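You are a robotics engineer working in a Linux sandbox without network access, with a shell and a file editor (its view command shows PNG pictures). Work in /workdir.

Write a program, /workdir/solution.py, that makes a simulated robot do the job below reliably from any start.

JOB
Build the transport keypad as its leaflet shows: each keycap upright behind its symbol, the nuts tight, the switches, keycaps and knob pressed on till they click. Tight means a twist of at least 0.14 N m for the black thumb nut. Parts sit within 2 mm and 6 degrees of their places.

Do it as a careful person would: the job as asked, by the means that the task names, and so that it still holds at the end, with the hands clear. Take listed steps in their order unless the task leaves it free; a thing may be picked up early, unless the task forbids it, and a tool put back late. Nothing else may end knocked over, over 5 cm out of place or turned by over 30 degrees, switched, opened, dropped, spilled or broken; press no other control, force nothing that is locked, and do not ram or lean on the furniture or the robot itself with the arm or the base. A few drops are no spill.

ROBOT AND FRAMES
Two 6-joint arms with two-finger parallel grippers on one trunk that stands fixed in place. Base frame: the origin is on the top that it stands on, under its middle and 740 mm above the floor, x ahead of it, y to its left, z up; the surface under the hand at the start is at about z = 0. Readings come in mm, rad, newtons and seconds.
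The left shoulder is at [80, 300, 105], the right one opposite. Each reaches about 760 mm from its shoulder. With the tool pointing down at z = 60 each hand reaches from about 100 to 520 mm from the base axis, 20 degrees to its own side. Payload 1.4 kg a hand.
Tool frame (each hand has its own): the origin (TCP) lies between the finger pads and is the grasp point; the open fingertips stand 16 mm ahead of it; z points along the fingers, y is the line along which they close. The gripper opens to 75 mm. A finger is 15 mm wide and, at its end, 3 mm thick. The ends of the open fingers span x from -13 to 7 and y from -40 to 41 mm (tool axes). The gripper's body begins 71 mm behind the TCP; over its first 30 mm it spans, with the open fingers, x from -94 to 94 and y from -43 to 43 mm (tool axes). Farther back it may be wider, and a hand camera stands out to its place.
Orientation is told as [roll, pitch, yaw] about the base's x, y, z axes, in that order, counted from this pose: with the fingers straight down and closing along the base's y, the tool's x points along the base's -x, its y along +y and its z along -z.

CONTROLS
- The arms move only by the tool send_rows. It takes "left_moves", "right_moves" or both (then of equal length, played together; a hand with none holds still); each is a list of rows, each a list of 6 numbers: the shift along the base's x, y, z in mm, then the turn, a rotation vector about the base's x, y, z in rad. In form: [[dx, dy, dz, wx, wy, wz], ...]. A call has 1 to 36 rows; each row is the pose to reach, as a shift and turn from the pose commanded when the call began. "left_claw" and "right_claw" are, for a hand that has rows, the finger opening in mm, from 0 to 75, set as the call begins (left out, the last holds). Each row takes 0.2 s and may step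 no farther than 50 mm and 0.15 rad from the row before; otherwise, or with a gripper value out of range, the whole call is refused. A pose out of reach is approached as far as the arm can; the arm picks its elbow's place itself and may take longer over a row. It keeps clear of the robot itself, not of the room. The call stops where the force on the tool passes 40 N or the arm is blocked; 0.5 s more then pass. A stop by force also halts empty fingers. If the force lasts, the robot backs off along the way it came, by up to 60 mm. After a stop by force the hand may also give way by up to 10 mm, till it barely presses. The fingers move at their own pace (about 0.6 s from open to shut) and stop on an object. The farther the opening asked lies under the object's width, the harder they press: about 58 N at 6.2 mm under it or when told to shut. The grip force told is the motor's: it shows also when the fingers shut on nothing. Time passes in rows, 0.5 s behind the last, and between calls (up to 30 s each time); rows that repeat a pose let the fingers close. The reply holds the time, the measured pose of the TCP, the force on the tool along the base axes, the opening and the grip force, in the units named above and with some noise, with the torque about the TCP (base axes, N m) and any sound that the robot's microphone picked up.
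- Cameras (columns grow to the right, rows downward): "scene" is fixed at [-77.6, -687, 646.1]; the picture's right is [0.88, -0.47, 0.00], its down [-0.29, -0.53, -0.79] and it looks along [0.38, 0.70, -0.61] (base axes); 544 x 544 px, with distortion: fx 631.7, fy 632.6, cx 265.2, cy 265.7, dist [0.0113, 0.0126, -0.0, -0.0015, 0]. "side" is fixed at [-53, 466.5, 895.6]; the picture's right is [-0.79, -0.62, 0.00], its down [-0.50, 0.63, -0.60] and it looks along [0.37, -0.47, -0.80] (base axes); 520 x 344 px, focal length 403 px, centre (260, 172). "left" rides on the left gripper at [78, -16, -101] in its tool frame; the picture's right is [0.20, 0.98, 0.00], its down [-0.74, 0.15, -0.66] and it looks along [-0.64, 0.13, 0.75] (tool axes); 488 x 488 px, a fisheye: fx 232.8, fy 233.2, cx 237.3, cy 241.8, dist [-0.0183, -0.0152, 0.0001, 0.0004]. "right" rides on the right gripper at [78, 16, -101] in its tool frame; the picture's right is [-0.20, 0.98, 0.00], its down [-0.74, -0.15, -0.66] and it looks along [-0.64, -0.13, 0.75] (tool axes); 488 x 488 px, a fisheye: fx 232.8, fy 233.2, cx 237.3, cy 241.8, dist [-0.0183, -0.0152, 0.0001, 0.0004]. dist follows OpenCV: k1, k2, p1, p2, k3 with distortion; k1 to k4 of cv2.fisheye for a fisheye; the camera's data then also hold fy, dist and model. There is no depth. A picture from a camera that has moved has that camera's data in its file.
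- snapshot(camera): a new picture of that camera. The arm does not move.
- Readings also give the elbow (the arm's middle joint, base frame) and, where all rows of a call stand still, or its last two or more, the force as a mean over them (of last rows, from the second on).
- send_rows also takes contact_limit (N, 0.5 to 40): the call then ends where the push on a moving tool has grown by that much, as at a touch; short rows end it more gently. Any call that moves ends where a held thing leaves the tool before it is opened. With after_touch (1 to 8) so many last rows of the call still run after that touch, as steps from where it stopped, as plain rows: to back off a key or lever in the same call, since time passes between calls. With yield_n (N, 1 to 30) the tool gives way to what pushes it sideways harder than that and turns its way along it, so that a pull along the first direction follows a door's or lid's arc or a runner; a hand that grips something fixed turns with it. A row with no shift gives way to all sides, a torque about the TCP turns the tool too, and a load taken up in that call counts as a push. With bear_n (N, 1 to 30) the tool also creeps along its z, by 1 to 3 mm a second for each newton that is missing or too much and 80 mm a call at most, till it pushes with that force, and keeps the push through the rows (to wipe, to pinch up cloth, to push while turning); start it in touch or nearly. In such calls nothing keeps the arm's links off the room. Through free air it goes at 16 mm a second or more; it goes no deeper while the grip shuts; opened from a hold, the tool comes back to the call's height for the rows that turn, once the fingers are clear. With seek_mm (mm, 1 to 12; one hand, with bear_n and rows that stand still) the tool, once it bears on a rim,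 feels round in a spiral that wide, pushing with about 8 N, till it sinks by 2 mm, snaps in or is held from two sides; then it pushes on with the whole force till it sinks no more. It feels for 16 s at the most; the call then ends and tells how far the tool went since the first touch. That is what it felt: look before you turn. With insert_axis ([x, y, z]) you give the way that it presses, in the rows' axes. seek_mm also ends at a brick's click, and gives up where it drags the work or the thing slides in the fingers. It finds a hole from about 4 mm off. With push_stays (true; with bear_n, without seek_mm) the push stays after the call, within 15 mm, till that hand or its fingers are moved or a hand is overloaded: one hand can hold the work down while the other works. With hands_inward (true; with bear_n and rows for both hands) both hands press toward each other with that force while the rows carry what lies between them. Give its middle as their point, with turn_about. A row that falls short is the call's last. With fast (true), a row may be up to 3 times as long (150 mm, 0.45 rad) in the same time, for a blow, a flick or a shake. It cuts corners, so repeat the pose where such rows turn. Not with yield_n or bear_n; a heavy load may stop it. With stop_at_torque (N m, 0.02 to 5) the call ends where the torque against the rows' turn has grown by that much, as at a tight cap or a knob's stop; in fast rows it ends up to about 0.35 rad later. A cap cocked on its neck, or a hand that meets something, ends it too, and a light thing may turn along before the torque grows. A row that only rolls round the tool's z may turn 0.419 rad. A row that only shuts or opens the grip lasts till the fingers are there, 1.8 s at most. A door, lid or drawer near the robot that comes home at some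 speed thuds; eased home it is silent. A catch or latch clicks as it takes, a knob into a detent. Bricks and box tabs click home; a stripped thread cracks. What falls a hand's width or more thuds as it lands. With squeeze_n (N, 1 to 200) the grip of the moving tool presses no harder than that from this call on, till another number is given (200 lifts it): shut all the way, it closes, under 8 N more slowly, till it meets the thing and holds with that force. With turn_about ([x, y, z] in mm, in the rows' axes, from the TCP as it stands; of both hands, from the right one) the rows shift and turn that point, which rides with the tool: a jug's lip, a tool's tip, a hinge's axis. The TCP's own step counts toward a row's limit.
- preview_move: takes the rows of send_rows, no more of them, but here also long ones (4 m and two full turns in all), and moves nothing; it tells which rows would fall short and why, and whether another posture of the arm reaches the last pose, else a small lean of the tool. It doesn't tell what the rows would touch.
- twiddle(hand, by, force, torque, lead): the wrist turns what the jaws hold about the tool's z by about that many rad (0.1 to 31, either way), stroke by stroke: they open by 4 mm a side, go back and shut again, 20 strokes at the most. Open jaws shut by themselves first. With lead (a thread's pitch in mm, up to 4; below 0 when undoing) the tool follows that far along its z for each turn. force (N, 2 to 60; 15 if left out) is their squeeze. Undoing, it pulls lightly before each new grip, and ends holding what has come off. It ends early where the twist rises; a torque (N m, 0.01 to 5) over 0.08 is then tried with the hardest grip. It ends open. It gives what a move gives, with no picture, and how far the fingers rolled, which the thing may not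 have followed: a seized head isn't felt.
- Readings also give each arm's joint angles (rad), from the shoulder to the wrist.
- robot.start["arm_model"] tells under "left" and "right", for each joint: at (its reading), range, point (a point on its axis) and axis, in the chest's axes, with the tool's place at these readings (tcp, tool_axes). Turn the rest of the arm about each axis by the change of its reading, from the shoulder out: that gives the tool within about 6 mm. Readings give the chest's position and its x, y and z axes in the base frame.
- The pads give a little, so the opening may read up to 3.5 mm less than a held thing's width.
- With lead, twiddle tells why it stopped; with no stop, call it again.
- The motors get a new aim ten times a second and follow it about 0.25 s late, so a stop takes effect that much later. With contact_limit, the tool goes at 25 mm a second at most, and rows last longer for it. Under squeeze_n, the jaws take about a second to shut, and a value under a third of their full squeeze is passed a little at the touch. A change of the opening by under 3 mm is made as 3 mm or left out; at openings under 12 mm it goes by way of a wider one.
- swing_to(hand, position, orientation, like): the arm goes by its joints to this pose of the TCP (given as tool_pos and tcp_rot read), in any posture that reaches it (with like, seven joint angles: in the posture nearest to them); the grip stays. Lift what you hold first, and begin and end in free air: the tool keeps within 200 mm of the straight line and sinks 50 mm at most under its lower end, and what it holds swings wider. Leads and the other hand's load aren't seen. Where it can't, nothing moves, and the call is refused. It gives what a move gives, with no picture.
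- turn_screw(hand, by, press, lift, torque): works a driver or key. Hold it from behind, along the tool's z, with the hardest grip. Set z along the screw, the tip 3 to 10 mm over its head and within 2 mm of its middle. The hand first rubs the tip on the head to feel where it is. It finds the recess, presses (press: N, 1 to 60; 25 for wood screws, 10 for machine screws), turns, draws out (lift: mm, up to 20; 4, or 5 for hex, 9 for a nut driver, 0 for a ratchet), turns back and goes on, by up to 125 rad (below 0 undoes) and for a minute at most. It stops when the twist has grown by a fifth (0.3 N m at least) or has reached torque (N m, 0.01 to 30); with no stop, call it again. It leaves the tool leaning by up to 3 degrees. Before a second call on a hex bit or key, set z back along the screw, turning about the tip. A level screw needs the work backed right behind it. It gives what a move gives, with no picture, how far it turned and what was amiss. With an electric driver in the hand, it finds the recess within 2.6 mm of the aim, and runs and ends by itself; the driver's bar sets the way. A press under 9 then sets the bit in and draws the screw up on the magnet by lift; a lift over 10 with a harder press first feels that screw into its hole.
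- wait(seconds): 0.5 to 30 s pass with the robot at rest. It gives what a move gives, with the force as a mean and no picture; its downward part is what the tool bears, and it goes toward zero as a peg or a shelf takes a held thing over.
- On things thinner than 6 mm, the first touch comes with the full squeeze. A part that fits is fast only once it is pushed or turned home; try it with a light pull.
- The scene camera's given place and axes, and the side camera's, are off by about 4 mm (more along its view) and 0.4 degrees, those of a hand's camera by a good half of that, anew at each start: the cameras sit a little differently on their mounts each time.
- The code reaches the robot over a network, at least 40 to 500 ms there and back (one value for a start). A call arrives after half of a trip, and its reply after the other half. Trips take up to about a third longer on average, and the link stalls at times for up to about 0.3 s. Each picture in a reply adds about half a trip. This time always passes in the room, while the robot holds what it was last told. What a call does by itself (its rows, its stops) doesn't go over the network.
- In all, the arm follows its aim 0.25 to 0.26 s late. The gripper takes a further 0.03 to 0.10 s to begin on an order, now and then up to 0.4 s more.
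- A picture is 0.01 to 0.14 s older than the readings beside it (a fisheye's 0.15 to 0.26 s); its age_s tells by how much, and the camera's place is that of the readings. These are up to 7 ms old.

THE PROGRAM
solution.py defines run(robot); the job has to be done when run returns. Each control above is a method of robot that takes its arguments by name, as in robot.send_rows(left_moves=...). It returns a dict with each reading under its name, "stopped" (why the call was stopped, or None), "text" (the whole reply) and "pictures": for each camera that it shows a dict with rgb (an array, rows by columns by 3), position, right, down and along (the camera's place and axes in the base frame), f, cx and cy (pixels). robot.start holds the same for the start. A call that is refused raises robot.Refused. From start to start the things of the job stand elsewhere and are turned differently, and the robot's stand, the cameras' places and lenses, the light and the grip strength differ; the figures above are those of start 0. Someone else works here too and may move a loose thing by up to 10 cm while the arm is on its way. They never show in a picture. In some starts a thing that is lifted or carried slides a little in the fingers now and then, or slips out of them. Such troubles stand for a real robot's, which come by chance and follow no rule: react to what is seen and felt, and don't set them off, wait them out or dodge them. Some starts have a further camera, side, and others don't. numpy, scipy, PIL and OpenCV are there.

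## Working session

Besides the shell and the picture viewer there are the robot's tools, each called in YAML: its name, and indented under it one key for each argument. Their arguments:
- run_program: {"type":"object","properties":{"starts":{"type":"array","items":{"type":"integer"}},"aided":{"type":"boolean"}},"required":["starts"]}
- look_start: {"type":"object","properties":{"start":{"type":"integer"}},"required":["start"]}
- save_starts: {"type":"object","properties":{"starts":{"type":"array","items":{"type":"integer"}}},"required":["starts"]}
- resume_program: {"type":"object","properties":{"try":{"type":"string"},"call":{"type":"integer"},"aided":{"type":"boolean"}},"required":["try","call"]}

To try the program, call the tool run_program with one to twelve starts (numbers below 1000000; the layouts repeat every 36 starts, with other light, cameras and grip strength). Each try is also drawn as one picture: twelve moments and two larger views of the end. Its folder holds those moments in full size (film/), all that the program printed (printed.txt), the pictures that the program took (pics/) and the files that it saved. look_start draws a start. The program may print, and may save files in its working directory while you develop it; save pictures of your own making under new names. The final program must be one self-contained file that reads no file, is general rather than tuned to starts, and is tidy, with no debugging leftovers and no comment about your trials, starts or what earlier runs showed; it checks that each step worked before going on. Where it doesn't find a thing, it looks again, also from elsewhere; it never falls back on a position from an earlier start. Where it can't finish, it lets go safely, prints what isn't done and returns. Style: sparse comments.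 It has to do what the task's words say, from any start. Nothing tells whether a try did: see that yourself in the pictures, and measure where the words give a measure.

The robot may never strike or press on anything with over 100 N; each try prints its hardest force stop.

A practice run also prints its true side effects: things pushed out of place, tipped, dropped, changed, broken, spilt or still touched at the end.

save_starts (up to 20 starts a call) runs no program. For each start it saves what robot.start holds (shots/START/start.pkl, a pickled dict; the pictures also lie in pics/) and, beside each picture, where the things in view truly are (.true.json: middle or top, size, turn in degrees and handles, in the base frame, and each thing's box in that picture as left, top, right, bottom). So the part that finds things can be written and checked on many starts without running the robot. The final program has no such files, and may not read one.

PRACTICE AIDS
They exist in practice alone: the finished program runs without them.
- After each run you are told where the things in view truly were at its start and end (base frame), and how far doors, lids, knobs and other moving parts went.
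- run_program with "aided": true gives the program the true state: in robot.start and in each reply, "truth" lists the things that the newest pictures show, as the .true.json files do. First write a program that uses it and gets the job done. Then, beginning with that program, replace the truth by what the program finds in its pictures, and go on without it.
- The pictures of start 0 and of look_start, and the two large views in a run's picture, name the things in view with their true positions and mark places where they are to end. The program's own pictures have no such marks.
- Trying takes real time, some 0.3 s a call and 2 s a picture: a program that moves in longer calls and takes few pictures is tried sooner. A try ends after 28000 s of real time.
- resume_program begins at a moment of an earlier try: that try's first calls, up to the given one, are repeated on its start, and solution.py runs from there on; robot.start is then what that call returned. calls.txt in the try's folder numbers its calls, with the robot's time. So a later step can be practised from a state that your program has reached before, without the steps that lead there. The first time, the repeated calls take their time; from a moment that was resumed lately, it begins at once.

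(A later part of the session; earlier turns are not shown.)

```bash
cd /workdir && cat src/f_arm.py src/g_see.py
```

```text
# ---------------------------------------------------------------- moving an arm

def stance(hand, T):
    """A tool pose as swing, reach and height of the wrist, and the wrist's three angles."""
    C, q = apply(T, WRIST) - FEET[hand], inverse(hand, T)
    return np.array([q[0], np.hypot(C[0], C[1]), C[2], q[1] + q[2] + q[3] - np.pi, q[4], q[5]])


def from_stance(hand, s):
    R = rz(s[0]) @ ry(s[3]) @ rx(s[4]) @ rz(s[5]) @ DOWN
    return se3(R, FEET[hand] + rz(s[0]) @ (s[1], 0, s[2]) - R @ WRIST)


def drawn_in(hand, s):
    """The pose of a stance, drawn toward the arm's foot or else pitched outward as far as its reach requires."""
    s = s.copy()
    for _ in range(200):
        T = from_stance(hand, s)
        q = inverse(hand, T)
        if q[3] < HIGH[3] and q[2] > LOW[2]:
            break
        if s[1] > 200 and (s[3] < 0.45 or q[2] <= LOW[2]):
            s[1] -= 2
        else:
            s[3] -= 0.01
    return T


def sweep(hand, start, end, step=32.):
    """Poses that lead round the arm's foot from start to end."""
    a, b = stance(hand, start), stance(hand, end)
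    fine = [drawn_in(hand, a + (b - a) * t) for t in np.linspace(0, 1, 9)]
    moves = np.array([untwist(inv(A) @ B) for A, B in zip(fine, fine[1:])])
    n = int(8 * max(norm(moves[:, :3]).max() / step, norm(moves[:, 3:]).max() / 0.13) + 0.999)
    marks = np.r_[(np.arange(n) + 0.5) / n, 1] if n > 1 else [1]
    return [drawn_in(hand, a + (b - a) * t) for t in marks]


def through(hand, marks, step):
    legs = [sweep(hand, A, B, step) for A, B in zip(marks, marks[1:]) if abs(A - B).max() > 0.01]
    return sum(legs, []) or marks[-1:]


def spaced(start, path, pace):
    """The path with poses put in where a step is too long for one row."""
    poses = []
    for A, B in zip([start, *path], path):
        step = untwist(inv(A) @ B)
        n = int(max(norm(step[:3]) / 48, norm(step[3:]) / 0.145) / pace) + 1
        poses += [A @ twist(step * k / n) for k in range(1, n)] + [B]
    return poses


class Setback(Exception):
    """A step went wrong and may be tried again."""


class Stuck(Exception):
    """The job can't go on."""


class Arm(Hand):
    def __init__(self, robot, belief, name):
        super().__init__(belief, name, robot.start)
        self.robot, self.aim, self.sunk, self.reply = robot, self.read, 0., robot.start
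        self.held, self.grasp, self.clicked, self.cast = None, 0., False, np.zeros(3)

    def take(self, reply):
        self.reply, self.width = reply, reply[self.name + '_width']
        self.clicked |= 'snap' in (reply.get('heard') or '')
        self.follow(self.reading(reply))
        return reply

    def send(self, path, claw=None, **options):
        """Run poses given as readings. The robot counts from its own aim, which is tracked here."""
        if claw is not None:
            options[self.name + '_claw'] = float(claw)
        path = spaced(self.aim, path, 3 if options.get('fast') else 1)
        for k in range(0, len(path), 36):
            part = path[k:k + 36]
            rows = [np.r_[T[:3, 3] - self.aim[:3, 3], rotvec(T[:3, :3] @ self.aim[:3, :3].T)].tolist() for T in part]
            reply = self.take(self.robot.send_rows(**{self.name + '_moves': rows}, **options))
            stopped = reply['stopped'] or "robot's body" in reply['text']
            self.aim, self.sunk = (self.read, 0.) if stopped else (part[-1], self.sunk)
            short = 'out of reach' in reply['text'] and norm(untwist(inv(self.aim) @ self.read) * (1, 1, 1, 150, 150, 150)) > 15
            if self.held and self.width < self.grasp - 5:
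                lost, self.held = self.held, None
                lost.lose()
                raise Setback(f'the {lost.kind} slipped out')
            if stopped or short:
                return False
        return True

    def hold(self, part, T):
        """The jaws centre and square a part; it can slide and swing only in their plane."""
        self.held, self.grasp = part, self.width
        A = carry(at(z=2 - TIP) @ T)
        spread = (1, .5, 1, .04, .04, .02) if part.large else (.4, .15, .35, .005, .01, .005)
        part.put(T, A @ covariance(spread) @ A.T, self, A @ covariance((.8, .03, 1.2, .01 * part.large, .05, 0)) @ A.T)

    def press(self, *goals, step=32., hold=1, **options):
        """Go through true poses; the last may lie beyond what the tool touches."""
        path = through(self.name, [self.aim, *map(self.as_read, goals)], step)
        return self.send(path + path[-1:] * hold, **options)

    def move(self, *goals, **options):
        if self.press(*goals, **options):
            self.trim()

    def trim(self):
        """In free air, learn how far the arm rests off its aim."""
        self.aim, self.sunk = self.aim @ twist(0.5 * untwist(inv(self.aim) @ self.read)), 0.

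    def steer(self, goal, gain=(0.9, 0.9, 0.9), **options):
        """A step to goal that makes up for where the arm rests. No gain in height keeps up a push."""
        lag, shift = rotvec(self.read[:3, :3] @ self.aim[:3, :3].T), (self.read - self.aim)[:3, 3] * gain
        self.aim, self.sunk = se3(turn(0.7 * lag) @ self.aim[:3, :3], self.aim[:3, 3] + shift), self.sunk + shift[2]
        return self.press(goal, **{'hold': 0, **options})

    def miss(self, goal, span=0.):
        """How far the tool is off goal: across, at up to span from it, and in height."""
        d = (self.pose - goal)[:3, 3]
        return norm(d[:2]) + span * abs(rotvec(self.pose[:3, :3] @ goal[:3, :3].T)[2]), d[2]

    def settle(self, goal, across=0.5, height=1., span=0., tries=6):
        for _ in range(tries):
            miss = self.miss(goal, span)
            if miss[0] < across and abs(miss[1]) < height or self.sunk > 14:
                break
            self.steer(goal)

    def lower(self, goal, start, across=0.5, span=0.):
        """Feel down from start over goal till something bears the tool; gives its height over goal."""
        self.settle(up(goal, start), across, 1.5, span)
        z = self.miss(goal)[1]
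        while self.miss(goal)[1] - z < 8 and z > -14 and not self.clicked:
            z -= 2.5 if z > start - 9 else 5
            self.steer(up(goal, z), (0.9, 0.9, 0))
        return self.miss(goal)[1]

    def push(self, forces):
        """Push down harder and harder till a click is heard, then stop."""
        start = self.read
        for force in forces:
            if self.clicked or self.reply['stopped'] or norm((self.read - start)[:3, 3]) > 5:
                break
            goal = loaded(self.name, self.read, force)
            self.send(sweep(self.name, self.aim, goal, 10) + [goal])
        self.ease()
        return self.clicked

    def ease(self, rise=0.):
        """Stop pressing on whatever the tool touches, which steering may have taken for a lag."""
        self.aim, self.sunk = up(self.aim, -max(self.sunk, 0)), 0.
        self.send(sweep(self.name, self.aim, up(self.read, rise), 15))

    def stay(self, rows=2, **options):
        return self.send([self.aim] * rows, **options)

    @property
    def torque(self):
        return self.reply[self.name + '_ft_torque'][2]

    def picture(self):
        return Picture(self.robot.snapshot(camera=self.name)['pictures'][self.name])


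# ---------------------------------------------------------------- measuring

LARGE = {'base': (BASE_TOP, LYING), 'board': (18, (10, 10, 8, .2, .12, .1)), 'plate': (RAIL_TOP + PLATE, (10, 10, .3, .004, .004, .1))}
NEAR = 240


def tint(rgb):
    light = np.log(np.maximum(rgb, 0) + 10.)
    return light - light.mean(-1, keepdims=True)


def material(tints):
    return norm(tints[..., None, :] - tint(np.array([TABLE, WOOD, NAVY, GREEN]))).argmin(-1)


def colour_cast(pic):
    """How a camera tints the grey table top."""
    rgb = pic.rgb[20:240:3, 60:-60:3].reshape(-1, 3)
    tints, cast = tint(rgb[rgb.min(1) > 50]) - tint(TABLE), np.zeros(3)
    for radius in (0.2, 0.15, 0.1):
        cast = np.median(np.vstack([tints[norm(tints - cast) < radius], cast]), 0)
    return cast


def roughness(thing, Z):
    """What no picture tells better: in a small thing, an error of size passes for distance."""
    coarse = 0.4 / thing.size[0]
    ray = np.r_[inv(Z)[:3, 3] * coarse, 0, 0, 0]
    return covariance(np.maximum(FLOOR, np.repeat([0, coarse], 3))) + np.outer(ray, ray)


class View:
    """One picture of a hand's camera, against which things are measured."""

    def __init__(self, arm, things, pic=None):
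        self.arm, self.things, self.pic = arm, things, pic or arm.picture()

    @property
    def camera(self):
        return self.arm.pose @ self.arm.lens

    def scene(self, *without):
        to_camera = inv(self.camera)
        return [(fingers(self.arm.width, 1.2), inv(self.arm.lens))] + [
            (t.shape, to_camera @ t.pose) for t in self.things if t.known and t not in without]

    def accept(self, H, fit, floor):
        blunt = inv(np.eye(6) + fit.info @ covariance(floor))
        self.arm.belief.update(H, blunt @ fit.info, blunt @ fit.pull)

    def fit_fingers(self):
        Z, P = inv(self.arm.lens), self.arm.belief.P
        H = np.zeros((6, len(P)))
        H[:, self.arm.slot][:, 30:] = -carry(Z)
        fit = Fit(self.pic, fingers(self.arm.width), Z, H @ P @ H.T + covariance(FLOOR), ground=(150, 130, 100), reach=(8, 4, 2))
        if fit.score > 0.5:
            self.accept(H, fit, FLOOR)

    def fit(self, thing):
        Z = inv(self.camera) @ thing.pose
        H = thing.jacobian() - carry(Z) @ self.arm.camera_jacobian()
        S = H @ self.arm.belief.P @ H.T
        doubt, others = np.sqrt(np.diag(S)) * np.repeat([1, thing.size[0] / 2], 3), self.scene(thing)
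        S = S + roughness(thing, Z)
        shape = shaded(thing.shape) if thing is self.arm.held and not thing.large else thing.shape
        start = search(self.pic, shape, Z, np.clip(3 * doubt[:2].max(), 4, 16), others, TABLE)[1]
        tries = [(start, (3, 2, 2))]
        if thing.large and doubt.max() > 1.5:
            tries += [(T, (12, 8, 5, 3, 2)) for T in (start, Z)]
        fit = max((Fit(self.pic, shape, Z, S, others, TABLE, reach, T) for T, reach in tries), key=lambda f: f.count)
        step = untwist(inv(Z) @ fit.T)
        fit.surprise = step @ np.linalg.solve(S, step)
        return H, fit

    def see(self, thing, least=0.42):
        """Measure a thing where it is expected, or else as far off as it may have shifted."""
        belief, enough = thing.belief, 12
        kept = belief.P.copy()
        for scale in (0, 1, 15):
            thing.loosen(scale * thing.play)
            H, fit = self.fit(thing)
            if fit.score > least and fit.count > enough and fit.surprise < 25:
                self.accept(H, fit, roughness(thing, inv(self.camera) @ thing.pose))
                return True
            if fit.surprise < 25:
                enough, least = max(enough, 1.3 * fit.count), max(least, 0.5)
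        belief.P = kept
        return False

    def covers(self, thing):
        """Whether enough of a thing shows near by to judge it."""
        x, y = np.meshgrid(*[np.linspace(-0.4, 0.4, 5) * side for side in thing.size[:2]])
        P = apply(inv(self.camera) @ thing.pose, np.stack([x, y, 0 * x + 8 * (not thing.large)], -1).reshape(-1, 3))
        hidden = cast(self.scene(thing), unit(P))[0] < norm(P) - 15
        shows = self.pic.inside(self.pic.pixel(P), 10) & ~hidden & (norm(P) < NEAR + 110 * thing.large)
        return shows.mean() > (0.5 if thing.large else 0.9)

    def trial(self, thing, T, spread):
        """How a loose thing would fit if it lay near T; what is believed stays as it is."""
        belief = thing.belief
        kept = thing.T, belief.P.copy()
        thing.put(T, spread)
        fit = self.fit(thing)[1]
        thing.T, belief.P = kept
        return fit

    def rivals(self, thing, T):
        """Poses in which a large thing looks much as it does at T."""
        shifts = (0, 23, -23, 46, -46) if thing.kind in ('plate', 'board') else (0,)
        return [T @ at(x, yaw=yaw) for x in shifts for yaw in (0, np.pi)[:1 + (thing.kind in LARGE)]]

    def confirm(self, part):
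        """See a loose part, making sure of its kind and of how it lies; it is lost if it isn't there."""
        if not part.large and part.last is not None and part.onward is None:
            lie, T = self.make_out(at(*part.T[:3, 3]), part.lies[:1], part.lies, part)
            if lie in part.lies[1:]:
                part.rest(lie)
                part.put(T, LYING)
        poses, merits, spread = [part.T], np.zeros(1), LYING
        if part.large:
            poses, spread = self.rivals(part, part.T), LARGE[part.kind][1]
            merits = np.array([self.trial(part, T, np.array(spread) / 3).count for T in poses])
            merits[0] *= 1.02
        elif part.onward is None:
            fitted = self.camera @ self.trial(part, part.T, (2, 2, .5, .01, .01, .1)).T
            poses, merits = part.T @ part.quarters, -np.array([self.unlike(part, T) for T in fitted @ part.quarters])
            note('unlike', part.kind, -merits)
        if merits.argmax():
            part.put(poses[merits.argmax()], spread)
        if merits.max() > -0.5 and self.see(part):
            return True
        part.lose()
        return False

    def overhead(self, z, grain, far):
        """The picture laid onto a level plane: places, colours, and colours and heights as expected."""
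        C, steps = self.camera, np.arange(-far, far, grain)
        P = np.stack(np.broadcast_arrays(C[0, 3] + steps, C[1, 3] + steps[:, None], z), -1)
        rays = unit(apply(inv(C), P))
        uv = self.pic.pixel(rays)
        depth, expected = np.full(P.shape[:2], np.inf), np.full(P.shape, -1.)
        k = self.pic.inside(uv) & (norm(P - C[:3, 3]) < np.hypot(far, C[2, 3]))
        depth[k], expected[k], _ = cast(self.scene(), rays[k], TABLE)
        height = np.maximum(C[2, 3] + (rays @ C[2, :3]) * depth, 0)
        return P, self.pic.sample(uv), expected, np.where(expected[..., 0] < 0, np.inf, height)

    def find_large(self, thing, z, spread, within=np.inf):
        """Look for a thing's rectangle where its colour shows unexplained."""
        P, rgb, expected, height = self.overhead(z, 4, 480)
        own = material(tint(thing.shape[0].colour))
        evidence = np.where(material(tint(rgb) - self.arm.cast) == own, material(tint(expected)) != own, -1.) * (height < z + 2)
        steps = np.arange(-10 - thing.size[0] // 6, 11 + thing.size[0] // 6) * 4
        best, covered = (0.4, None), any(t.parent is thing for t in self.things)
        for yaw in np.arange(-90, 90, 3) * DEG:
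            edge = (abs(np.stack(np.meshgrid(steps, steps), -1) @ rz(yaw)[:2, :2]) - thing.size[:2] / 2).max(-1)
            inner, outer = (edge < 0) & (edge > -12 if covered else True), (edge > 4) & (edge < 16)
            match = cv2.filter2D(evidence, -1, (inner / inner.sum() - outer / outer.sum()) / 2, borderType=cv2.BORDER_CONSTANT)
            if match.max() > best[0] and abs(yaw) < within:
                best = match.max(), at(*P.reshape(-1, 3)[match.argmax(), :2], z * (z > BASE_TOP), yaw)
        if best[1] is None:
            return
        thing.put(max(self.rivals(thing, best[1]), key=lambda T: self.trial(thing, T, spread).count), spread)
        if not self.see(thing, 0.55):
            thing.T = None

    def spots(self):
        """Places, best first, where something small shows that is not known."""
        P, rgb, _, height = self.overhead(16, 2, 220)
        light = np.log(rgb + 10.) - np.log(cv2.medianBlur(rgb.astype(np.uint8), 25) + 10.)
        odd = norm(light - 0.7 * light.mean(-1, keepdims=True)) * ~ndimage.binary_dilation(height > TRAY_TOP + 1, iterations=2)
        odd = ndimage.gaussian_filter(np.minimum(odd, 0.35), 2.5)
        peaks = (odd == ndimage.maximum_filter(odd, 11)) & (odd > 0.1) & (norm(P - self.camera[:3, 3]) < NEAR)
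        return P[peaks][np.argsort(-odd[peaks])]

    def unlike(self, thing, T, blur=0.):
        """How far the picture's colours lie from those of a small thing at T."""
        Z, steps = inv(self.camera) @ T, np.linspace(-7, 7, 19)
        rays = unit(apply(Z, np.stack(np.broadcast_arrays(steps, steps[:, None], min(thing.size[2], 15) - 1), -1)))
        _, colour, owner = cast([(thing.shape, Z), (fingers(self.arm.width, 1.2), inv(self.arm.lens))], rays.reshape(-1, 3))
        k = (owner == 0).reshape(rays.shape[:2])
        if k.mean() < 0.6:
            return np.inf
        soft = lambda rgb, sigma: ndimage.gaussian_filter(np.where(k[..., None], rgb, 0), (sigma, sigma, 0))[k] / \
            ndimage.gaussian_filter(k * 1., sigma)[k, None]
        seen, meant = self.pic.sample(self.pic.pixel(rays)), np.nan_to_num(colour, nan=125).reshape(rays.shape)
        light = np.log((soft(seen, blur) + 20).mean(1) / (soft(meant, np.hypot(norm(Z[:3, 3]) / 200, blur)) + 20).mean(1))
        hue = norm(tint(soft(seen, blur + 3)) - self.arm.cast - tint(soft(meant, blur + 3))).mean()
        return hue + 0.5 * light.std() + 0.2 * max(abs(light.mean()) - 0.3, 0)

    def misfit(self, shape, T, centre, others):
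        """How ill a small shape at T accounts for the patch of the picture round centre, whatever the light on its surroundings."""
        centre = apply(inv(self.camera), centre)
        steps = np.linspace(-17, 17, 33) * self.pic.f[0] / norm(centre)
        uv = self.pic.pixel(centre) + np.stack(np.meshgrid(steps, steps), -1)
        _, colour, owner = cast([(shape, inv(self.camera) @ T), *others], self.pic.ray(uv).reshape(-1, 3), TABLE)
        seen = self.pic.sample(uv).reshape(-1, 3) + 20
        meant = np.where(np.isnan(colour), seen.mean(1, keepdims=True), colour + 20) * np.exp(self.arm.cast)
        for index in np.unique(owner):
            gain = seen[owner == index] / meant[owner == index]
            meant[owner == index] *= np.median(gain, 0) if index else np.clip(np.median(gain.mean(1)), 0.6, 1.5)
        light = np.log(seen / ndimage.gaussian_filter(meant.reshape(uv.shape[:2] + (3,)), (1.2, 1.2, 0)).reshape(-1, 3))
        return norm(light - 0.5 * light.mean(1, keepdims=True)).mean()

    def matches(self, lie, place, others, period, most):
        """The best fits of a small thing near a place, among its turns up to period."""
        yaws = np.arange(0, min(period, 2 * np.pi / lie.turns) - 0.01, np.pi / 8)
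        scores, poses = zip(*(search(self.pic, lie.shape, Z, 6, others, TABLE) for Z in inv(self.camera) @ place @ at(yaw=yaws)))
        peaks = [k for k in np.argsort(scores)[::-1] if scores[k] >= max(np.roll(scores, 1)[k], np.roll(scores, -1)[k])]
        fits = [Fit(self.pic, lie.shape, poses[k], (3, 3, 1, .01, .01, .2), others, TABLE, (3, 2, 2)) for k in peaks[:most]]
        return [(fit.score, self.camera @ fit.T) for fit in fits]

    def upright_at(self, lies, place, others):
        """Merit, lie and pose of the upright part that most resembles what shows at a place."""
        rough, guesses = [self.unlike(lie, place, 6) for lie in lies], [(-1, None, place)]
        for lie in (lie for lie, o in zip(lies, rough) if o < min(min(rough) + 0.15, 0.5)):
            (score, T), = self.matches(lie, place, others, np.pi / 2, 1)
            guesses += [(0.3 * score - self.unlike(lie, pose), lie, pose) for pose in T @ lie.quarters]
        return max(guesses, key=lambda g: g[0])

    def make_out(self, place, uprights, lost, *without):
        """The lie and pose of what shows at a place: an upright part, a lost one lying anyhow, or None."""
        others, centre = self.scene(*without), apply(place, (0, 0, 8))
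        merit, lie, T = self.upright_at(uprights, place, others)
        lie = lie if merit > -0.2 else None
        if lost and merit < 0.05:
            guesses = [(min(1.8 * self.misfit([], place, centre, others), 0.38), lie, T)]
            for way in dict.fromkeys([*lost, lie or lost[0]]):
                guesses += [(self.misfit(way.shape, pose, centre, others) * (3 - score), way, pose)
                            for score, pose in self.matches(way, place, others, 2 * np.pi, 4)]
            _, lie, T = min(guesses, key=lambda g: g[0])
        note('spot', place[:3, 3].round(), merit, lie and (lie.size.round(), lie.shape[0].colour), yaw_of(T) / DEG)
        return lie, at(*T[:2, 3], place[2, 3], yaw_of(T))

    def find_small(self, parts, wanted, ground):
        """Try each kind of part on every unexplained spot."""
        uprights = list(dict.fromkeys(part.lies[0] for part in parts))
        for x, y, _ in self.spots()[:14]:
            missing = [part for part in wanted if part.T is None and not part.large]
            if not missing:
                break
            lie, T = self.make_out(at(x, y, ground(x, y)), uprights, [way for p in missing if p.last is not None for way in p.lies])
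            for part in [p for p in missing if lie in p.lies][:1]:
                part.rest(lie)
                part.put(T, LYING)
                if not self.see(part):
                    part.T = None
```

```bash
cd /workdir && cat src/h_plan.py
```

```text
# ---------------------------------------------------------------- planning

HULL = np.array([(x, y, z) for x in (-94, 0, 100) for y in (-45, 45) for z in (-71, -115)] + [(0, 0, 0)], float)
CAMERA = [(x, y, z) for x, z in ((70, -88), (96, -84), (112, -102)) for y in np.linspace(-32, 32, 5)]
HOVER, RISE, RELAY, SPARE = 50, 22, 1.5, 14
TO_HEELS, TO_CAMERA = 32 * DEG, 42 * DEG  # how far a hand can lean over the table


def finger_points(width, margin=2.):
    """Points round the fingers, which widen to a heel at the back, and under the camera."""
    levels = ((13.5, -7.5, 3), (8, -11, 4), (0, -18, 5.5), (-6, -24, 6), (-12, -31, 7), (-19, -38, 9), (-27, -47, 13),
              (-34, -56, 16), (-42, -69, 19), (-49, -82, 22), (-56, -95, 25))
    points = [(x, y, TIP) for x in (-4, 0, 5) for y in (0, 3 + margin)]
    points += [(x, y, z) for z, back, thick in levels for x in np.linspace(back - margin, 7 + margin, 5 if z > -15 else 3)
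               for y in np.linspace(0, thick + margin, 2 if z > -30 else 3)]
    return np.array([(x, side * (width / 2 + y), z) for x, y, z in points for side in (1, -1)] + CAMERA)


def footprint(thing, margin, step=12):
    """Points all over a thing's underside."""
    x, y = (np.linspace(-half, half, int(2 * half / step) + 2) for half in thing.size[:2] / 2 + margin)
    return np.stack(np.broadcast_arrays(x, y[:, None], thing.bottom), -1).reshape(-1, 3)


def cross_grips(width, tips, turns=1):
    return [(down(z=tips + TIP, yaw=k * np.pi / 2), width, 0) for k in range(max(4 // turns, 1))]


def edge_grips(depths, pitches):
    return [(se3(ry(pitch * DEG), (x, 0, -depth)) @ down(z=TIP, yaw=yaw), 50, (x / 70) ** 2 + (pitch / 20) ** 2 + cost)
            for x in range(-90, 91, 15) for yaw in (0, np.pi) for pitch in pitches for depth, cost in depths]


def resting(shape, pitch):
    """The pose in which a pitched shape stands on the ground over the origin."""
    corners = np.vstack([s.A for s in shape]) @ ry(pitch).T
    low, high = corners.min(0), corners.max(0)
    return se3(ry(pitch), (-(low[0] + high[0]) / 2, 0, -low[2]))


class Lie(Form):
    """One way in which a part rests. ways are (tool pose, width there, cost); tipped to onward, it falls nearer to upright."""

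    def __init__(self, shape, ways, turns=1, onward=None):
        super().__init__(shape, turns)
        poses, self.widths, self.costs = map(np.array, zip(*ways))
        self.spins = at(yaw=np.arange(turns) * 2 * np.pi / turns)
        self.grips, self.onward = self.spins[:, None] @ poses, onward


def upright(shape, width, tips, turns):
    return Lie(shape, cross_grips(width, tips, turns), turns)


def fallen(shape, width, waist, degrees, turns=1):
    """A part pitched over by degrees; it is gripped at its waist, straight or leaning."""
    T = resting(shape, degrees * DEG)
    shape, middle = [s.moved(T) for s in shape], apply(T, (0, 0, waist))
    ways = [(se3(ry(lean), middle) @ down(z=TIP - min((middle[2] - 2 - 3.7 * np.sin(lean)) / np.cos(lean), 2.5), yaw=yaw), width, 0)
            for lean, yaw in ((0, 0), (0, np.pi), (TO_HEELS, 0), (TO_CAMERA, np.pi))]
    return Lie(shape, ways, turns, resting(shape, -TO_HEELS - TO_CAMERA))


def nut_lies():
    shape = nut_shape()
    return [upright(shape, 20.7, 5.5, 24), fallen(shape, 20.7, 8.3, 90), fallen(shape, 20.7, 8.3, 180, 24)]


def switch_lies():
    whole = switch_shape() + [prism(BLACK, rect(13.4, 13.4), 0.5, 5)]
    return [upright(switch_shape(), 13.1, 7.3, 4), fallen(whole, 15, 6, 72), fallen(whole, 15, 6, 105)]


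def cap_lies(name):
    shape = cap_shape(*CAPS[name])
    return [upright(shape, 16.9, 3, {'white': 4, 'red': 4, 'purple': 2}.get(name, 1)), fallen(shape, 17.5, 4, 100), fallen(shape, 17.5, 4, 180, 4)]


def knob_lies():
    shape = knob_shape()
    return [upright(shape, 30.7, 6, 24), fallen(shape, 30.7, 8, 90)]


class Part(Thing):
    """A thing that is handled; the first of its lies is the upright one.

    It belongs at seat on home, which it first meets entry higher; once it has sunk to within sunk of the seat,
    forces are tried on it till it clicks."""

    def __init__(self, belief, kind, lies, squeeze, home=None, seat=None, entry=0., sunk=0., forces=()):
        super().__init__(belief, kind, lies[0].shape)
        self.lies, self.squeeze, self.home, self.seat, self.entry, self.sunk, self.forces = lies, squeeze, home, seat, entry, sunk, forces
        self.origin, self.done = None, False
        self.rest(lies[0])

    def rest(self, lie):
        vars(self).update(vars(lie))

    @property
    def nominal(self):
        return self.home.nominal @ self.seat if self.home else np.eye(4)

    @property
    def hover(self):
        return HOVER - self.nominal[2, 3] - self.bottom


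class Bench:
    """The work place: what lies where, what the hands reach and how a part can get to its seat."""

    def __init__(self, robot):
        belief = Belief()
        self.arms = [Arm(robot, belief, name) for name in FEET]
        self.trays = [Thing(belief, 'rack', tray_shape((-70, 70))), Thing(belief, 'tray', tray_shape(()))]
        ribs = [(T, (36, 8)[k % 2], 0.5 * (k % 2)) for k, (T, _, _) in enumerate(cross_grips(0, BASE_TOP + 1))]
        spacers = [(down(x, 0, 0.5 + TIP, yaw), 34.5, 2 + (x / 50) ** 2) for x in (-52.5, 16.5) for yaw in (0, np.pi)]
        board = Lie(board_shape(), edge_grips(((4.6, 0), (3.2, 0.5)), (-24, -12, 0, 12, 24)) + spacers)
        self.base = base = Part(belief, 'base', [Lie(base_shape(), ribs)], 60)
        self.board = Part(belief, 'board', [board], 30, base, at(z=BOARD_TOP), STUD_TOP - BOSS_TOP, 2.5)
        self.plate = plate = Part(belief, 'plate', [Lie(plate_shape(), edge_grips(((4, 0),), (0,)))], 30,
                                  base, at(z=PLATE_TOP), STUD_TOP - PLATE_TOP + PLATE, 2.5)
        nut, switch = nut_lies(), switch_lies()
        self.nuts = [Part(belief, 'nut', nut, 20, base, at(x, 0, PLATE_TOP), STUD_TOP - PLATE_TOP, 9) for x in STUDS]
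        self.switches = [Part(belief, 'switch', switch, 40, plate, at(x, 0, -FLANGE), FLANGE, 2.3, (12, 17, 22)) for x in KEYS]
        self.caps = [Part(belief, name, cap_lies(name), 30, plate, at(x, 0, 8.2), 3, 3, (13, 18, 23, 26)) for x, name in zip(KEYS, CAPS)]
        self.knob = Part(belief, 'knob', knob_lies(), 40, self.board, at(ENCODER, 0, 7.8), 10, 5, (13, 18, 23, 27))
        self.small = [*self.nuts, *self.switches, *self.caps, self.knob]
        self.parts = [self.board, plate, *self.small]
        self.things = [*self.trays, base, *self.parts]

    def gap(self, P, *without):
        """How far sets of points stay off the table and the things, up to 20; nothing may pass under a thing."""
        least = np.minimum(P[..., 2], 20)
        for thing in self.things:
            if not thing.known or thing in without:
                continue
            Q = apply(inv(thing.pose), P)
            near = (abs(Q[..., :2]) < thing.size[:2] / 2 + 20).all(-1)
            Q, apart = Q[near], least[near]
            for s in thing.shape:
                if np.ptp(s.A[:, 2]) > 0.1:
                    apart = np.minimum(apart, (Q @ s.N.T - s.d)[:, s.N[:, 2] > -0.5].max(-1))
            least[near] = apart
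        return least.min(-1)

    def inset(self, x, y):
        """How far places lie inside the nearer tray's edge."""
        P = np.stack(np.broadcast_arrays(x, y, 0.), -1)
        return np.max([(t.size[:2] / 2 - abs(apply(inv(t.T), P)[..., :2])).min(-1) if t.T is not None else P[..., 2] - 99
                       for t in self.trays], 0)

    def ground(self, x, y):
        return TRAY_TOP * (self.inset(x, y) > 0)

    def before_leaflet(self, P):
        """How far points lie before the leaflet, which leans back behind the trays, and how far beside it."""
        Q = P - np.mean([t.T[:3, 3] for t in self.trays], 0)
        return 172 + 0.3 * Q[..., 2] - Q[..., 0], abs(Q[..., 1]) - 260

    def leeway(self, P):
        """How far sets of points stay off the mast, the arms' feet, the sides and the leaflet."""
        x, y, (left, right) = P[..., 0], P[..., 1], (t.T[1, 3] for t in self.trays)
        feet = np.hypot(x - FEET['left'][0], abs(y) - FEET['left'][1]) - 50
        return np.min([np.hypot(x, y) - 45, feet, left + 280 - y, y - right + 300, np.maximum(*self.before_leaflet(P))], 0).min(-1)

    def clearance(self, arm, T):
        """How far the gripper's body and the wrist stay off the surroundings, the other arm and their own."""
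        wrist = apply(T, WRIST)
        out = (wrist - FEET[arm.name]) * (1, 1, 0)
        P = np.concatenate([apply(T, HULL), (wrist + 100 * unit(out))[..., None, :]], -2)
        return np.min([self.leeway(P), (P[..., 1] * np.sign(FEET[arm.name][1])).min(-1) + 230, norm(out) - 100 - 180 * tilt_of(T)], 0)

    def strain(self, arm, T, rise=0.):
        """The cost of working at tool poses; infinite where they are out of reach or too near the surroundings."""
        room, cost = np.minimum(arm.room(T), arm.room(up(T, rise))), np.full(T.shape[:-2], np.inf)
        room[-T[..., 2, 2] < np.cos(TO_CAMERA + 0.05)] = 0
        clear = self.clearance(arm, T[room > 0])
        cost[room > 0] = np.where(clear > 0, np.exp(-room[room > 0] / 0.1) + np.exp(-abs(clear) / 15), np.inf)
        return cost

    def picking(self, arm, part):
        """The cost of each grip on a part where it lies."""
        T = part.pose @ part.grips
        points = np.array([np.vstack([finger_points(w), finger_points(w + SPARE)]) for w in part.widths])
        earlier = [p for p in self.parts[:(part is not self.base) * (2 - part.large)] if not p.done]
        gap = self.gap(apply(T, points), part, *earlier)
        return self.strain(arm, T, RISE) + part.costs + np.where(gap > -0.3, np.exp(-abs(gap) / 0.7), np.inf)

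    def placing(self, arm, part, poses, ways=slice(None)):
        """The cost of each grip on a part that stands loose at poses."""
        return self.strain(arm, poses[..., None, None, :, :] @ part.grips[:, ways], RISE)

    def tipping(self, arm, part, poses, ways=slice(None)):
        """The cost of each grip on a fallen part that is tipped over at poses."""
        return self.strain(arm, poses[..., None, None, :, :] @ part.onward @ part.grips[:1, ways], RISE)

    def seating(self, arm, part, bases, ways=slice(None)):
        """The cost of each grip on a part at its seat. Keys leave room for fingers only across the base; nuts need a stroke."""
        grips = part.nominal @ part.grips[:, ways]
        usable = (abs(grips[..., 1, 1]) > 0.7) | (part.kind == 'nut')
        cost = np.full(bases.shape[:-2] + usable.shape, np.inf)
        cost[..., usable] = self.strain(arm, bases[..., None, :, :] @ grips[usable], part.hover)
        if part.kind == 'nut':
            cost = np.mean([np.roll(cost, k, -2) for k in range(-3, 4)], 0) + np.isinf(cost).mean(-2, keepdims=True) * 3 - 1
        return cost

    def transfer(self, part, putting, poses):
        """The least cost of taking a part straight to each of poses."""
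        best = np.full(poses.shape[:-2], np.inf)
        for arm in self.arms:
            cost = self.picking(arm, part).min(0)
            ways = np.argsort(cost)[:min(np.isfinite(cost).sum(), 24)]
            if len(ways):
                best = np.minimum(best, (putting(arm, part, poses, ways).min(-2) + cost[ways]).min(-1))
        return best

    def best_grip(self, part, putting, pose):
        """Cost, arm and grip for taking a part straight to pose, and the turn in which it gets there."""
        there = np.array([putting(arm, part, pose) for arm in self.arms])
        costs = np.array([self.picking(arm, part) for arm in self.arms]) + there.min(1, keepdims=True)
        side, spin, way = np.unravel_index(costs.argmin(), costs.shape)
        return costs.min(), self.arms[side], (spin, way), part.spins[there[side, :, way].argmin()] @ inv(part.spins[spin])

    def base_place(self):
        """Where on the table the base serves best, all parts considered, or None."""
        poses = at(*np.meshgrid(np.arange(130, 400, 15), np.arange(-240, 241, 15), np.arange(0, 360, 10) * DEG, indexing='ij')[:2], 0,
                   np.arange(0, 360, 10) * DEG).reshape(-1, 4, 4)
        points = footprint(self.base, 10, 30)
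        points = points[abs(points[:, :2] / points[-1, :2]).max(1) > 0.99]
        poses = poses[norm(apply(poses, points)[..., :2]).min(-1) > 60]
        poses = poses[self.gap(apply(poses, points), self.base) > 0]
        total = self.transfer(self.base, self.placing, poses)
        for part in self.parts:
            poses, total = poses[np.isfinite(total)], total[np.isfinite(total)]
            cost = self.transfer(part, self.seating, poses) if part.T is not None else np.inf
            if not part.large or part.T is None:
                cost = np.minimum(cost, RELAY + np.min([self.seating(arm, part, poses).min((-1, -2)) for arm in self.arms], 0))
            total = total + cost * (3 if part.large else 1)
        return poses[total.argmin()] if np.isfinite(total).any() else None

    def free_poses(self, part, turns):
        x, y = (a.ravel() for a in np.meshgrid(np.arange(120., 480, 20), np.arange(-500., 501, 20)))
        places = at(x, y, self.ground(x, y))[abs(self.inset(x, y)) > 20]
        places = places[self.gap(apply(up(places, 1), footprint(part, 24)), part) > 0.5]
        return (places[:, None] @ at(yaw=np.arange(0, 2 * np.pi / turns - 0.01, np.pi / 6))).reshape(-1, 4, 4)

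    def stopover(self, part):
        """A free place to which a hand can take a small part and from which a hand can seat it, or None."""
        poses = self.free_poses(part, part.turns)
        onward = [(self.placing(arm, part, poses).min(-2) + self.seating(arm, part, self.base.pose).min(0)).min(-1) for arm in self.arms]
        cost = self.transfer(part, self.placing, poses) + np.min(onward, 0) + norm(poses[:, :2, 3] - part.pose[:2, 3]) / 1000
        return poses[cost.argmin()] if np.isfinite(cost).any() else None

    def turning_place(self, part):
        """A free place over which a hand can lean both ways, and to which it can bring a fallen part, or None."""
        poses = self.free_poses(part, 1)
        leaning = poses[:, None, None] @ np.array([np.eye(4), part.onward])[:, None] @ part.grips[0, 2:]
        cost = np.min([self.strain(arm, leaning, RISE).sum(1).min(-1) for arm in self.arms], 0)
        poses, leaning, cost = (a[np.isfinite(cost)] for a in (poses, leaning, cost))
        cost += np.minimum(self.transfer(part, self.tipping, poses), RELAY + self.transfer(part, self.placing, poses))
        cost += norm(poses[:, :2, 3] - part.pose[:2, 3]) / 300
        for k in np.argsort(cost)[:np.isfinite(cost).sum()]:
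            if self.gap(apply(up(leaning[k], 3), finger_points(part.widths[0] + SPARE)), part).min() > 2.5:
                return poses[k]

    def vantage(self, arm, point, roll):
        """A tool pose from which the hand's camera has a near view of a point, and its cost."""
        swing = np.arctan2(*(point - FEET[arm.name])[1::-1])
        options = [(pitch, turned, far) for pitch in (0, 0.2, 0.4, 0.6) for turned in np.arange(-1.5, 1.6, 0.3) for far in (75, 100, 130, 170)]
        T = np.array([se3(rz(swing) @ ry(-pitch) @ rz(turned) @ DOWN, point) @ at(-25, 0, -far) for pitch, turned, far in options])
        pitch, turned, far = np.transpose(options)
        cost = self.strain(arm, T) + pitch + 0.5 * (turned - roll) ** 2 + far / 50
        cost[self.gap(apply(T, finger_points(75))) < 15] = np.inf
        return cost.min(), T[cost.argmin()]

    def route(self, arm, goal):
        """Readings that lead up, back from the leaflet, across and down to goal, as low and direct as keeps clear of everything."""
        points, ends = finger_points(arm.width + SPARE), (arm.pose, goal)
        if arm.held:
            points = np.vstack([points, apply(arm.held.T, footprint(arm.held, 2))])
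        readings, options, bulky = (arm.aim, arm.as_read(goal)), [], arm.held and arm.held.large
        backs = [at(x=min(self.before_leaflet(apply(T, points))[0].min() - 10, 0) * bool(bulky)) for T in ends]
        reaches = (0, 500), (0, 380), (0, 330), (0, 280), (0, 230), (260, 260)
        for height, radius in itertools.product((30, 42, 54, 70, 85)[0 if self.base.known else 3:], reaches):
            above = [up(read, max(height - apply(T, points)[:, 2].min(), 0)) for read, T in zip(readings, ends)]
            outer = [stance(arm.name, back @ read) for back, read in zip(backs, above)]
            inner = [np.where(np.arange(6) == 1, np.clip(s, *radius), s) for s in outer]
            marks = [drawn_in(arm.name, s) for s in (outer[0], *inner, outer[1])]
            T = np.array([arm.chain(inverse(arm.name, read))[-1] for read in through(arm.name, marks, 12)])
            P = apply(T, points)
            margin = min(self.gap(P, arm.held).min() - (18 if bulky else 11), self.clearance(arm, T).min() + 3,
                         self.leeway(P).min() if bulky else np.inf)
            first, last = (drawn_in(arm.name, stance(arm.name, read)) for read in above)
            options.append((margin, [readings[0], first, *marks, last, readings[1]]))
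            if margin > 0:
                break
        note('route', margin, max(o[0] for o in options), height, radius)
        return through(arm.name, max(options, key=lambda o: o[0])[1], 20 if bulky else 32)
```

```bash
cd /workdir && cat src/i_job.py
```

```text
# ---------------------------------------------------------------- the job

TWIST = 0.14 + 0.05 + 0.04  # tight, the wrist's own friction and a margin, in N m


class Job(Bench):
    def __init__(self, robot):
        super().__init__(robot)
        self.working = None

    def park(self, arm):
        self.travel(arm, from_stance(arm.name, np.array([0, 260, 190, 0, 0, 0])))

    def travel(self, arm, goal, **options):
        if self.working not in (None, arm):
            self.park(self.working)
        self.working = arm
        path = self.route(arm, goal)
        if not arm.send(path + path[-1:] * 2, **options):
            raise Setback('the way was blocked')
        arm.trim()

    def visit(self, point, roll=0., arms=None):
        """A near view of a point."""
        (cost, goal), arm = min(((self.vantage(arm, np.asarray(point, float), roll), arm) for arm in arms or self.arms),
                                key=lambda o: o[0][0] - 0.5 * (o[1] is self.working))
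        if np.isinf(cost):
            raise Setback('no view of the place')
        self.travel(arm, goal, claw=75)
        return View(arm, self.things)

    def look(self, arm, *wanted):
        """Measure the wanted things along with the nearest large one."""
        view = View(arm, self.things)
        others = [t for t in (*self.trays, self.base) if t.T is not None and t not in wanted]
        others.sort(key=lambda t: norm((t.pose - arm.pose)[:2, 3]))
        if not any(t.large and t is not arm.held for t in wanted):
            view.see(others[0])
        return view, [view.see(t) for t in wanted]

    def scan(self, view, parts):
        """Check what is known in a view, and look for those of parts that are missing."""
        for thing in self.things:
            if thing.known and thing.large and view.covers(thing) and not view.see(thing) and thing in self.trays:
                was, thing.T = thing.T, None
                view.find_large(thing, TRAY_TOP, LYING, 0.7)
                if thing.T is None:
                    thing.put(was, np.array(LYING) / 3)
        for part in parts:
            if part.T is None and part.large:
                view.find_large(part, *LARGE[part.kind])
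            elif part.T is not None and not part.parent and view.covers(part):
                view.confirm(part)
        if any(part.T is None and not part.large for part in parts):
            view.find_small(self.small, parts, self.ground)

    def survey(self):
        for arm, tray in zip(self.arms, self.trays):
            View(arm, self.things, Picture(arm.reply['pictures'][arm.name])).fit_fingers()
            side = np.sign(FEET[arm.name][1])
            for swing in (max(side * arm.q[0], 0.15), -0.3, -0.95):
                arm.move(from_stance(arm.name, np.array([side * swing, 260, 210, 0, 0, 0])), hold=2)
                view = View(arm, self.things)
                arm.cast = colour_cast(view.pic)
                if tray.T is None:
                    view.find_large(tray, TRAY_TOP, LYING, 0.7)
                self.scan(view, [self.base] * (tray.T is not None))
            arm.move(from_stance(arm.name, np.array([0, 260, 190, 0, 0, 0])))
        if any(tray.T is None for tray in self.trays):
            raise Stuck('the trays are not to be seen')
        kits = [self.board, self.plate, *self.switches], [*self.nuts, *self.caps, self.knob]
        for arm, tray, kit in list(zip(self.arms, self.trays, kits))[::-1]:
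            for x, y, roll in ((60, 55, 0), (60, -55, -0.6), (-70, -50, -0.9), (-70, 50, 0.9)):
                self.scan(self.visit(apply(tray.T, (x, y, TRAY_TOP)), roll, [arm]), kit)
        for part in (self.board, self.base):
            for x, roll in ((-40, 0.5), (40, -0.5)):
                if part.T is not None:
                    self.scan(self.visit(apply(part.T, (x, 0, 10)), roll), [part, self.plate])

    def find(self, part):
        """Search round where a part was last, then all over the work place."""
        points = [apply(t.T, (x, y, TRAY_TOP)) for t in self.trays for x in (-80, 70) for y in (-75, 75)]
        middle = np.mean(points, 0)
        points += [middle + (x, y, 0) for x in (-130, 0, 110) for y in (-70, 70)]
        near = part.last if part.last is not None else self.trays[part not in self.switches and not part.large].T[:3, 3]
        points.sort(key=lambda p: norm(p - near))
        points = [near + (x, y, 0) for x, y in ((0, 0), (70, 0), (-60, 0), (0, 90), (0, -90))] + points
        for k, point in enumerate(points):
            with contextlib.suppress(Setback):
                self.scan(self.visit((*point[:2], 12), 0.6 * (k % 3 - 1)), [p for p in (self.base, *self.parts) if not p.done])
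            if part.T is not None:
                return
        raise Stuck(f'the {part.kind} is not to be found')

    def pick(self, arm, part, grip):
        width, planned, grips = part.widths[grip[1]], part.pose, part.grips
        self.travel(arm, up(planned @ part.grips[grip], RISE), claw=width + SPARE)
        view, _ = self.look(arm)
        if not view.confirm(part):
            raise Setback(f'the {part.kind} is not where it was')
        change = untwist(inv(planned) @ part.pose)
        if norm(change[:3]) > 8 or norm(change[3:]) > 0.15 or part.grips is not grips:
            raise Setback(f'the {part.kind} lies otherwise than thought')
        arm.move(up(part.pose @ part.grips[grip], 8), step=10, hold=2)
        self.look(arm, part)
        goal = part.pose @ part.grips[grip]
        arm.settle(goal, 1.2 if part.large else 0.8, 0.7 if part.large else 0.5, tries=8)
        across, high = arm.miss(goal)
        if across > 3 or high > 2.5:
            raise Setback('something is in the way of the fingers')
        arm.stay(6, claw=0, squeeze_n=part.squeeze)
        note('grip', part.kind, arm.width - width, untwist(inv(goal) @ arm.pose))
        if not -3.5 < arm.width - width < 0.9:
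            arm.stay(3, claw=width + SPARE)
            part.lose()
            raise Setback(f'the {part.kind} is not held right')
        part.origin = part.pose
        arm.hold(part, inv(part.grips[grip] @ twist(untwist(inv(goal) @ arm.pose) * (1, 0, 1, 0, 1, 0))))
        if part.large:
            arm.move(up(goal, RISE), step=10)
            arm.settle(up(goal, RISE), 5, 2.5)

    def release(self, arm, T, spread, parent=None, play=NUDGED):
        """Let go of the held part, now at T on parent, and back off to see it."""
        part = arm.held
        arm.ease()
        arm.held, arm.clicked = None, False
        part.put(T, spread, parent, play)
        arm.stay(4, claw=min(arm.width + SPARE, 75))
        arm.move(up(arm.pose, RISE), step=15, hold=2)

    def set_down(self, arm, place):
        part, arm.clicked = arm.held, False
        self.travel(arm, up(place, 20) @ inv(part.T))
        self.look(arm, part)
        if abs(arm.lower(place @ inv(part.T), 5, 2)) > 6 and place is not part.origin:
            raise Setback('the place is not free')
        self.release(arm, place, np.array(LARGE[part.kind][1] if part.large else LYING) / 3)
        if not self.look(arm, part)[1][0]:
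            part.lose()
            raise Setback(f'the {part.kind} did not stay')

    def put_back(self):
        for arm in self.arms:
            if arm.held:
                self.set_down(arm, arm.held.origin)

    def move_to(self, part, place):
        cost, arm, grip, spin = self.best_grip(part, self.placing, place) if place is not None else [np.inf] * 4
        if np.isinf(cost):
            raise Setback(f'no way to move the {part.kind}')
        self.pick(arm, part, grip)
        self.set_down(arm, place @ spin)

    def tip_over(self, part):
        """Bring a fallen part one side nearer to upright: take it leaning one way and let go leaning the other."""
        place = self.turning_place(part)
        cost, arm, grip, spin = self.best_grip(part, self.tipping, place) if place is not None else [np.inf] * 4
        if np.isinf(cost):
            return self.move_to(part, place)
        self.pick(arm, part, grip)
        place, arm.clicked = place @ part.onward @ spin, False
        self.travel(arm, up(place, 20) @ inv(part.T))
        self.look(arm)
        arm.lower(place @ inv(part.T), 5, 2)
        self.release(arm, place, LYING)
        part.lose()
        self.find(part)

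    def set_base(self, base):
        """Put the base where both hands reach it."""
        for part in (self.board, self.plate):
            if part.T is None:
                with contextlib.suppress(Stuck):
                    self.find(part)
        self.move_to(base, self.base_place())

    def fetch(self, part):
        """Take a part in a grip that suits its seat, righted and by way of a stopover if need be; gives the hand and the turn."""
        for _ in range(7):
            if part.onward is not None:
                self.tip_over(part)
                continue
            cost, arm, grip, spin = self.best_grip(part, self.seating, self.base.pose)
            if np.isfinite(cost):
                self.pick(arm, part, grip)
                return arm, spin
            if part is self.board:
                self.set_base(self.base)
            else:
                self.move_to(part, None if part.large else self.stopover(part))
        raise Setback(f'no hand can bring the {part.kind}')

    def check_base(self, arm, *wanted):
        """Measure the base and things on or over it."""
        self.base.loosen(SHOVED)
        view, seen = self.look(arm, *dict.fromkeys([self.base, *wanted]))
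        if not seen[0]:
            self.base.lose()
            raise Setback('the base is not where it was')
        return seen[-1]

    def aim_up(self, arm, part, seat):
        """Bring the held part over its seat, measuring both; gives the tool's pose with the part seated."""
        over = lambda aside: part.home.pose @ at(0, aside, part.hover) @ seat @ inv(part.T)
        asides = [y for y in (32, -32) if part.large and np.isfinite(self.strain(arm, over(y)[None]))][:1]
        for aside in (*asides, 0, 0, 0):
            self.travel(arm, over(aside))
            part.loosen(part.play / 20)
            self.check_base(arm, part.home, part)
            if arm.miss(over(0))[0] < 4:
                break
        return part.home.pose @ seat @ inv(part.T)

    def insert(self, arm, part, seat):
        """Feel for the seat, each time where it is likeliest after the misses so far."""
        steps = np.linspace(-2.4, 2.4, 17)
        shifts = np.stack(np.meshgrid(steps, steps), -1).reshape(-1, 2)
        odds, pushes, arm.clicked = (1 + ((shifts / (0.9, 0.6)) ** 2).sum(1)) ** -1.5, 0, False
        for attempt in range(9):
            if attempt % 3 == 0:
                goal = self.aim_up(arm, part, seat)
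            axes = rz(yaw_of(goal))[:2, :2]
            height = arm.lower(at(*axes @ shifts[odds.argmax()]) @ goal, part.entry + 2.5, 0.8 if part.large else 0.5, 115 * part.large)
            tried = (arm.pose - goal)[:2, 3] @ axes
            note('lowered', part.kind, height, tried, shifts[odds.argmax()], arm.clicked)
            if (arm.clicked or height < part.sunk) and (not part.forces or arm.push(part.forces)):
                note('in', part.kind, attempt, untwist(inv(goal) @ arm.pose))
                return arm.miss(goal)[1]
            odds *= 1 - 0.8 * np.exp(-(norm(shifts - tried) / 0.8) ** 4)
            arm.ease(6)
            pushes += height < part.sunk
            if pushes > 2:
                break
        raise Setback(f'the {part.kind} does not go on')

    def fit_on(self, part):
        arm, spin = self.fetch(part)
        seat = part.seat @ spin
        height = self.insert(arm, part, seat)
        if part.kind == 'nut':
            self.release(arm, up(seat, height), (.2, .2, 1.5, .005, .005, .001), part.home, (0, 0, 1, 0, 0, 0))
        else:
            spread = (.4, .4, .2, .002, .002, .003) if part.large else (.2, .2, 1, .005, .005, .02)
            self.release(arm, seat, spread, part.home, np.array(spread) / 3)
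        if part is self.plate:
            part.shape = plate_shape((55, 52, 35))
        seen = self.check_base(arm, part.home, part)
        note('seated', part.kind, seen, untwist(inv(seat) @ part.T))
        if not seen and not part.forces:
            part.lose()
            raise Setback(f'the {part.kind} is not on its seat')

    def screw(self, nut):
        """Run a nut down its stud stroke by stroke, till it lies on the plate and takes the twist."""
        arm = min(self.arms, key=lambda a: self.seating(a, nut, self.base.pose).min() - 0.3 * (a is self.working))
        tool = lambda yaw, z=0.: down(*apply(nut.pose, (0, 0, nut.grips[0, 0, 2, 3] + z)), yaw)
        yaws = np.arctan2(*(nut.pose[:3, 3] - FEET[arm.name])[1::-1]) + np.arange(-16, 17) * 0.135
        runs = ndimage.label(np.isfinite(self.strain(arm, tool(yaws), RISE)))[0]
        if not runs.any():
            raise Stuck('the nut is out of reach')
        yaws = yaws[runs == np.bincount(runs)[1:].argmax() + 1][::-1]
        self.travel(arm, tool(yaws[0], RISE), claw=nut.widths[0] + SPARE)
        width, slipping = nut.widths[0], 0
        for _ in range(int(26 * np.pi / (np.ptp(yaws) + 0.1)) + 5):
            self.check_base(arm, self.plate, nut)
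            height = nut.T[2, 3] - PLATE_TOP
            arm.settle(tool(yaws[0]), 1, 1.2)
            arm.stay(3, claw=0, squeeze_n=200)
            held, reached, tight = abs(arm.width - width) < 2, 0, False
            if held:
                arm.steer(tool(yaws[0], -2))
                reached, tight = self.stroke(arm, tool(yaws, -2), 2 if height < 2.2 else len(yaws))
                note('stroke', tight, reached, len(yaws), 'h', height, arm.miss(tool(0))[1], 'T', arm.torque, untwist(self.base.pose))
                arm.ease()
            arm.stay(3, claw=width + SPARE)
            self.base.loosen(NUDGED)
            nut.loosen((0, 0, .5, 0, 0, 0))
            if not held:
                raise Setback('the nut is not held right')
            slipping += (height < 1.8) * (yaws[0] - yaws[reached])
            if tight and height < 3 or slipping > 25:
                arm.move(up(arm.pose, RISE), step=15, hold=2)
                self.check_base(arm, self.plate, nut)
                note('tight', nut.T[2, 3] - PLATE_TOP)
                return
            arm.send([arm.as_read(tool(yaw)) for yaw in (*yaws[reached::-2], yaws[0], yaws[0])], fast=True)
        raise Stuck('the nut does not get tight')

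    def stroke(self, arm, poses, rows):
        """Turn a nut through poses, so many rows at a time; gives how far it got and whether it is tight."""
        width, path = arm.width, [arm.as_read(T) for T in poses]
        for first in range(1, len(path), rows):
            done = arm.send(path[first:first + rows])
            torque, reached = arm.torque, min(first + rows, len(path)) - 1
            if torque > TWIST - 0.03 and arm.stay() and torque + arm.torque > 2 * TWIST:
                return reached, True
            if not done or arm.width < width - 2:
                return reached, False
        return len(path) - 1, False

    def persist(self, step, part):
        """Try a step again and again, finding anew what has gone."""
        for _ in range(8):
            try:
                self.put_back()
                for thing in (self.base, part):
                    if thing.T is None:
                        self.find(thing)
                return step(part)
            except Setback as trouble:
                print(f'{trouble}; trying again')
                with contextlib.suppress(Setback):
                    self.working.ease(15)
        raise Stuck(f'the {part.kind} could not be fitted')

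    def mount(self, part):
        if part.parent is not part.home:
            self.fit_on(part)
        if part.kind == 'nut':
            self.screw(part)
        part.done = True

    def effort(self, part):
        return self.best_grip(part, self.seating, self.base.pose)[0] if part.T is not None and part.onward is None else np.inf

    def inspect(self):
        """The parts that can't be seen at their seats."""
        doubtful = [*self.nuts, *self.caps, self.knob]
        for x, roll in ((-70, 0.6), (70, -0.6), (-90, -0.6), (90, 0.6), (0, 0)):
            if doubtful:
                with contextlib.suppress(Setback):
                    view = self.visit(apply(self.base.T, (x, 0, STUD_TOP)), roll)
                    view.see(self.base)
                    view.see(self.plate)
                    doubtful = [p for p in doubtful if not (view.covers(p) and view.see(p) and view.unlike(p, p.pose) < 0.5)]
                    note('doubtful', [p.kind for p in doubtful])
        return doubtful

    def assemble(self):
        for group in ([self.board], [self.plate], self.nuts, self.switches, self.caps, [self.knob]):
            while any(not part.done for part in group):
                self.persist(self.mount, min((part for part in group if not part.done), key=self.effort))

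    def build(self):
        self.survey()
        self.persist(self.set_base, self.base)
        self.assemble()
        for part in self.inspect():
            part.lose()
            part.done = False
        self.assemble()

    def leave(self):
        """Let go of what is held, low over where it came from, and take the hands away."""
        with contextlib.suppress(Setback):
            self.put_back()
        for arm in self.arms:
            with contextlib.suppress(Setback):
                if arm.held:
                    self.release(arm, arm.held.pose, LYING)
                if arm is self.working:
                    self.park(arm)


def run(robot):
    job = Job(robot)
    try:
        job.build()
    except (Stuck, Setback, robot.Refused) as trouble:
        print(f'Stopped: {trouble}. Not done:', ', '.join(part.kind for part in job.parts if not part.done))
    else:
        print('The keypad is built.')
    job.leave()
```

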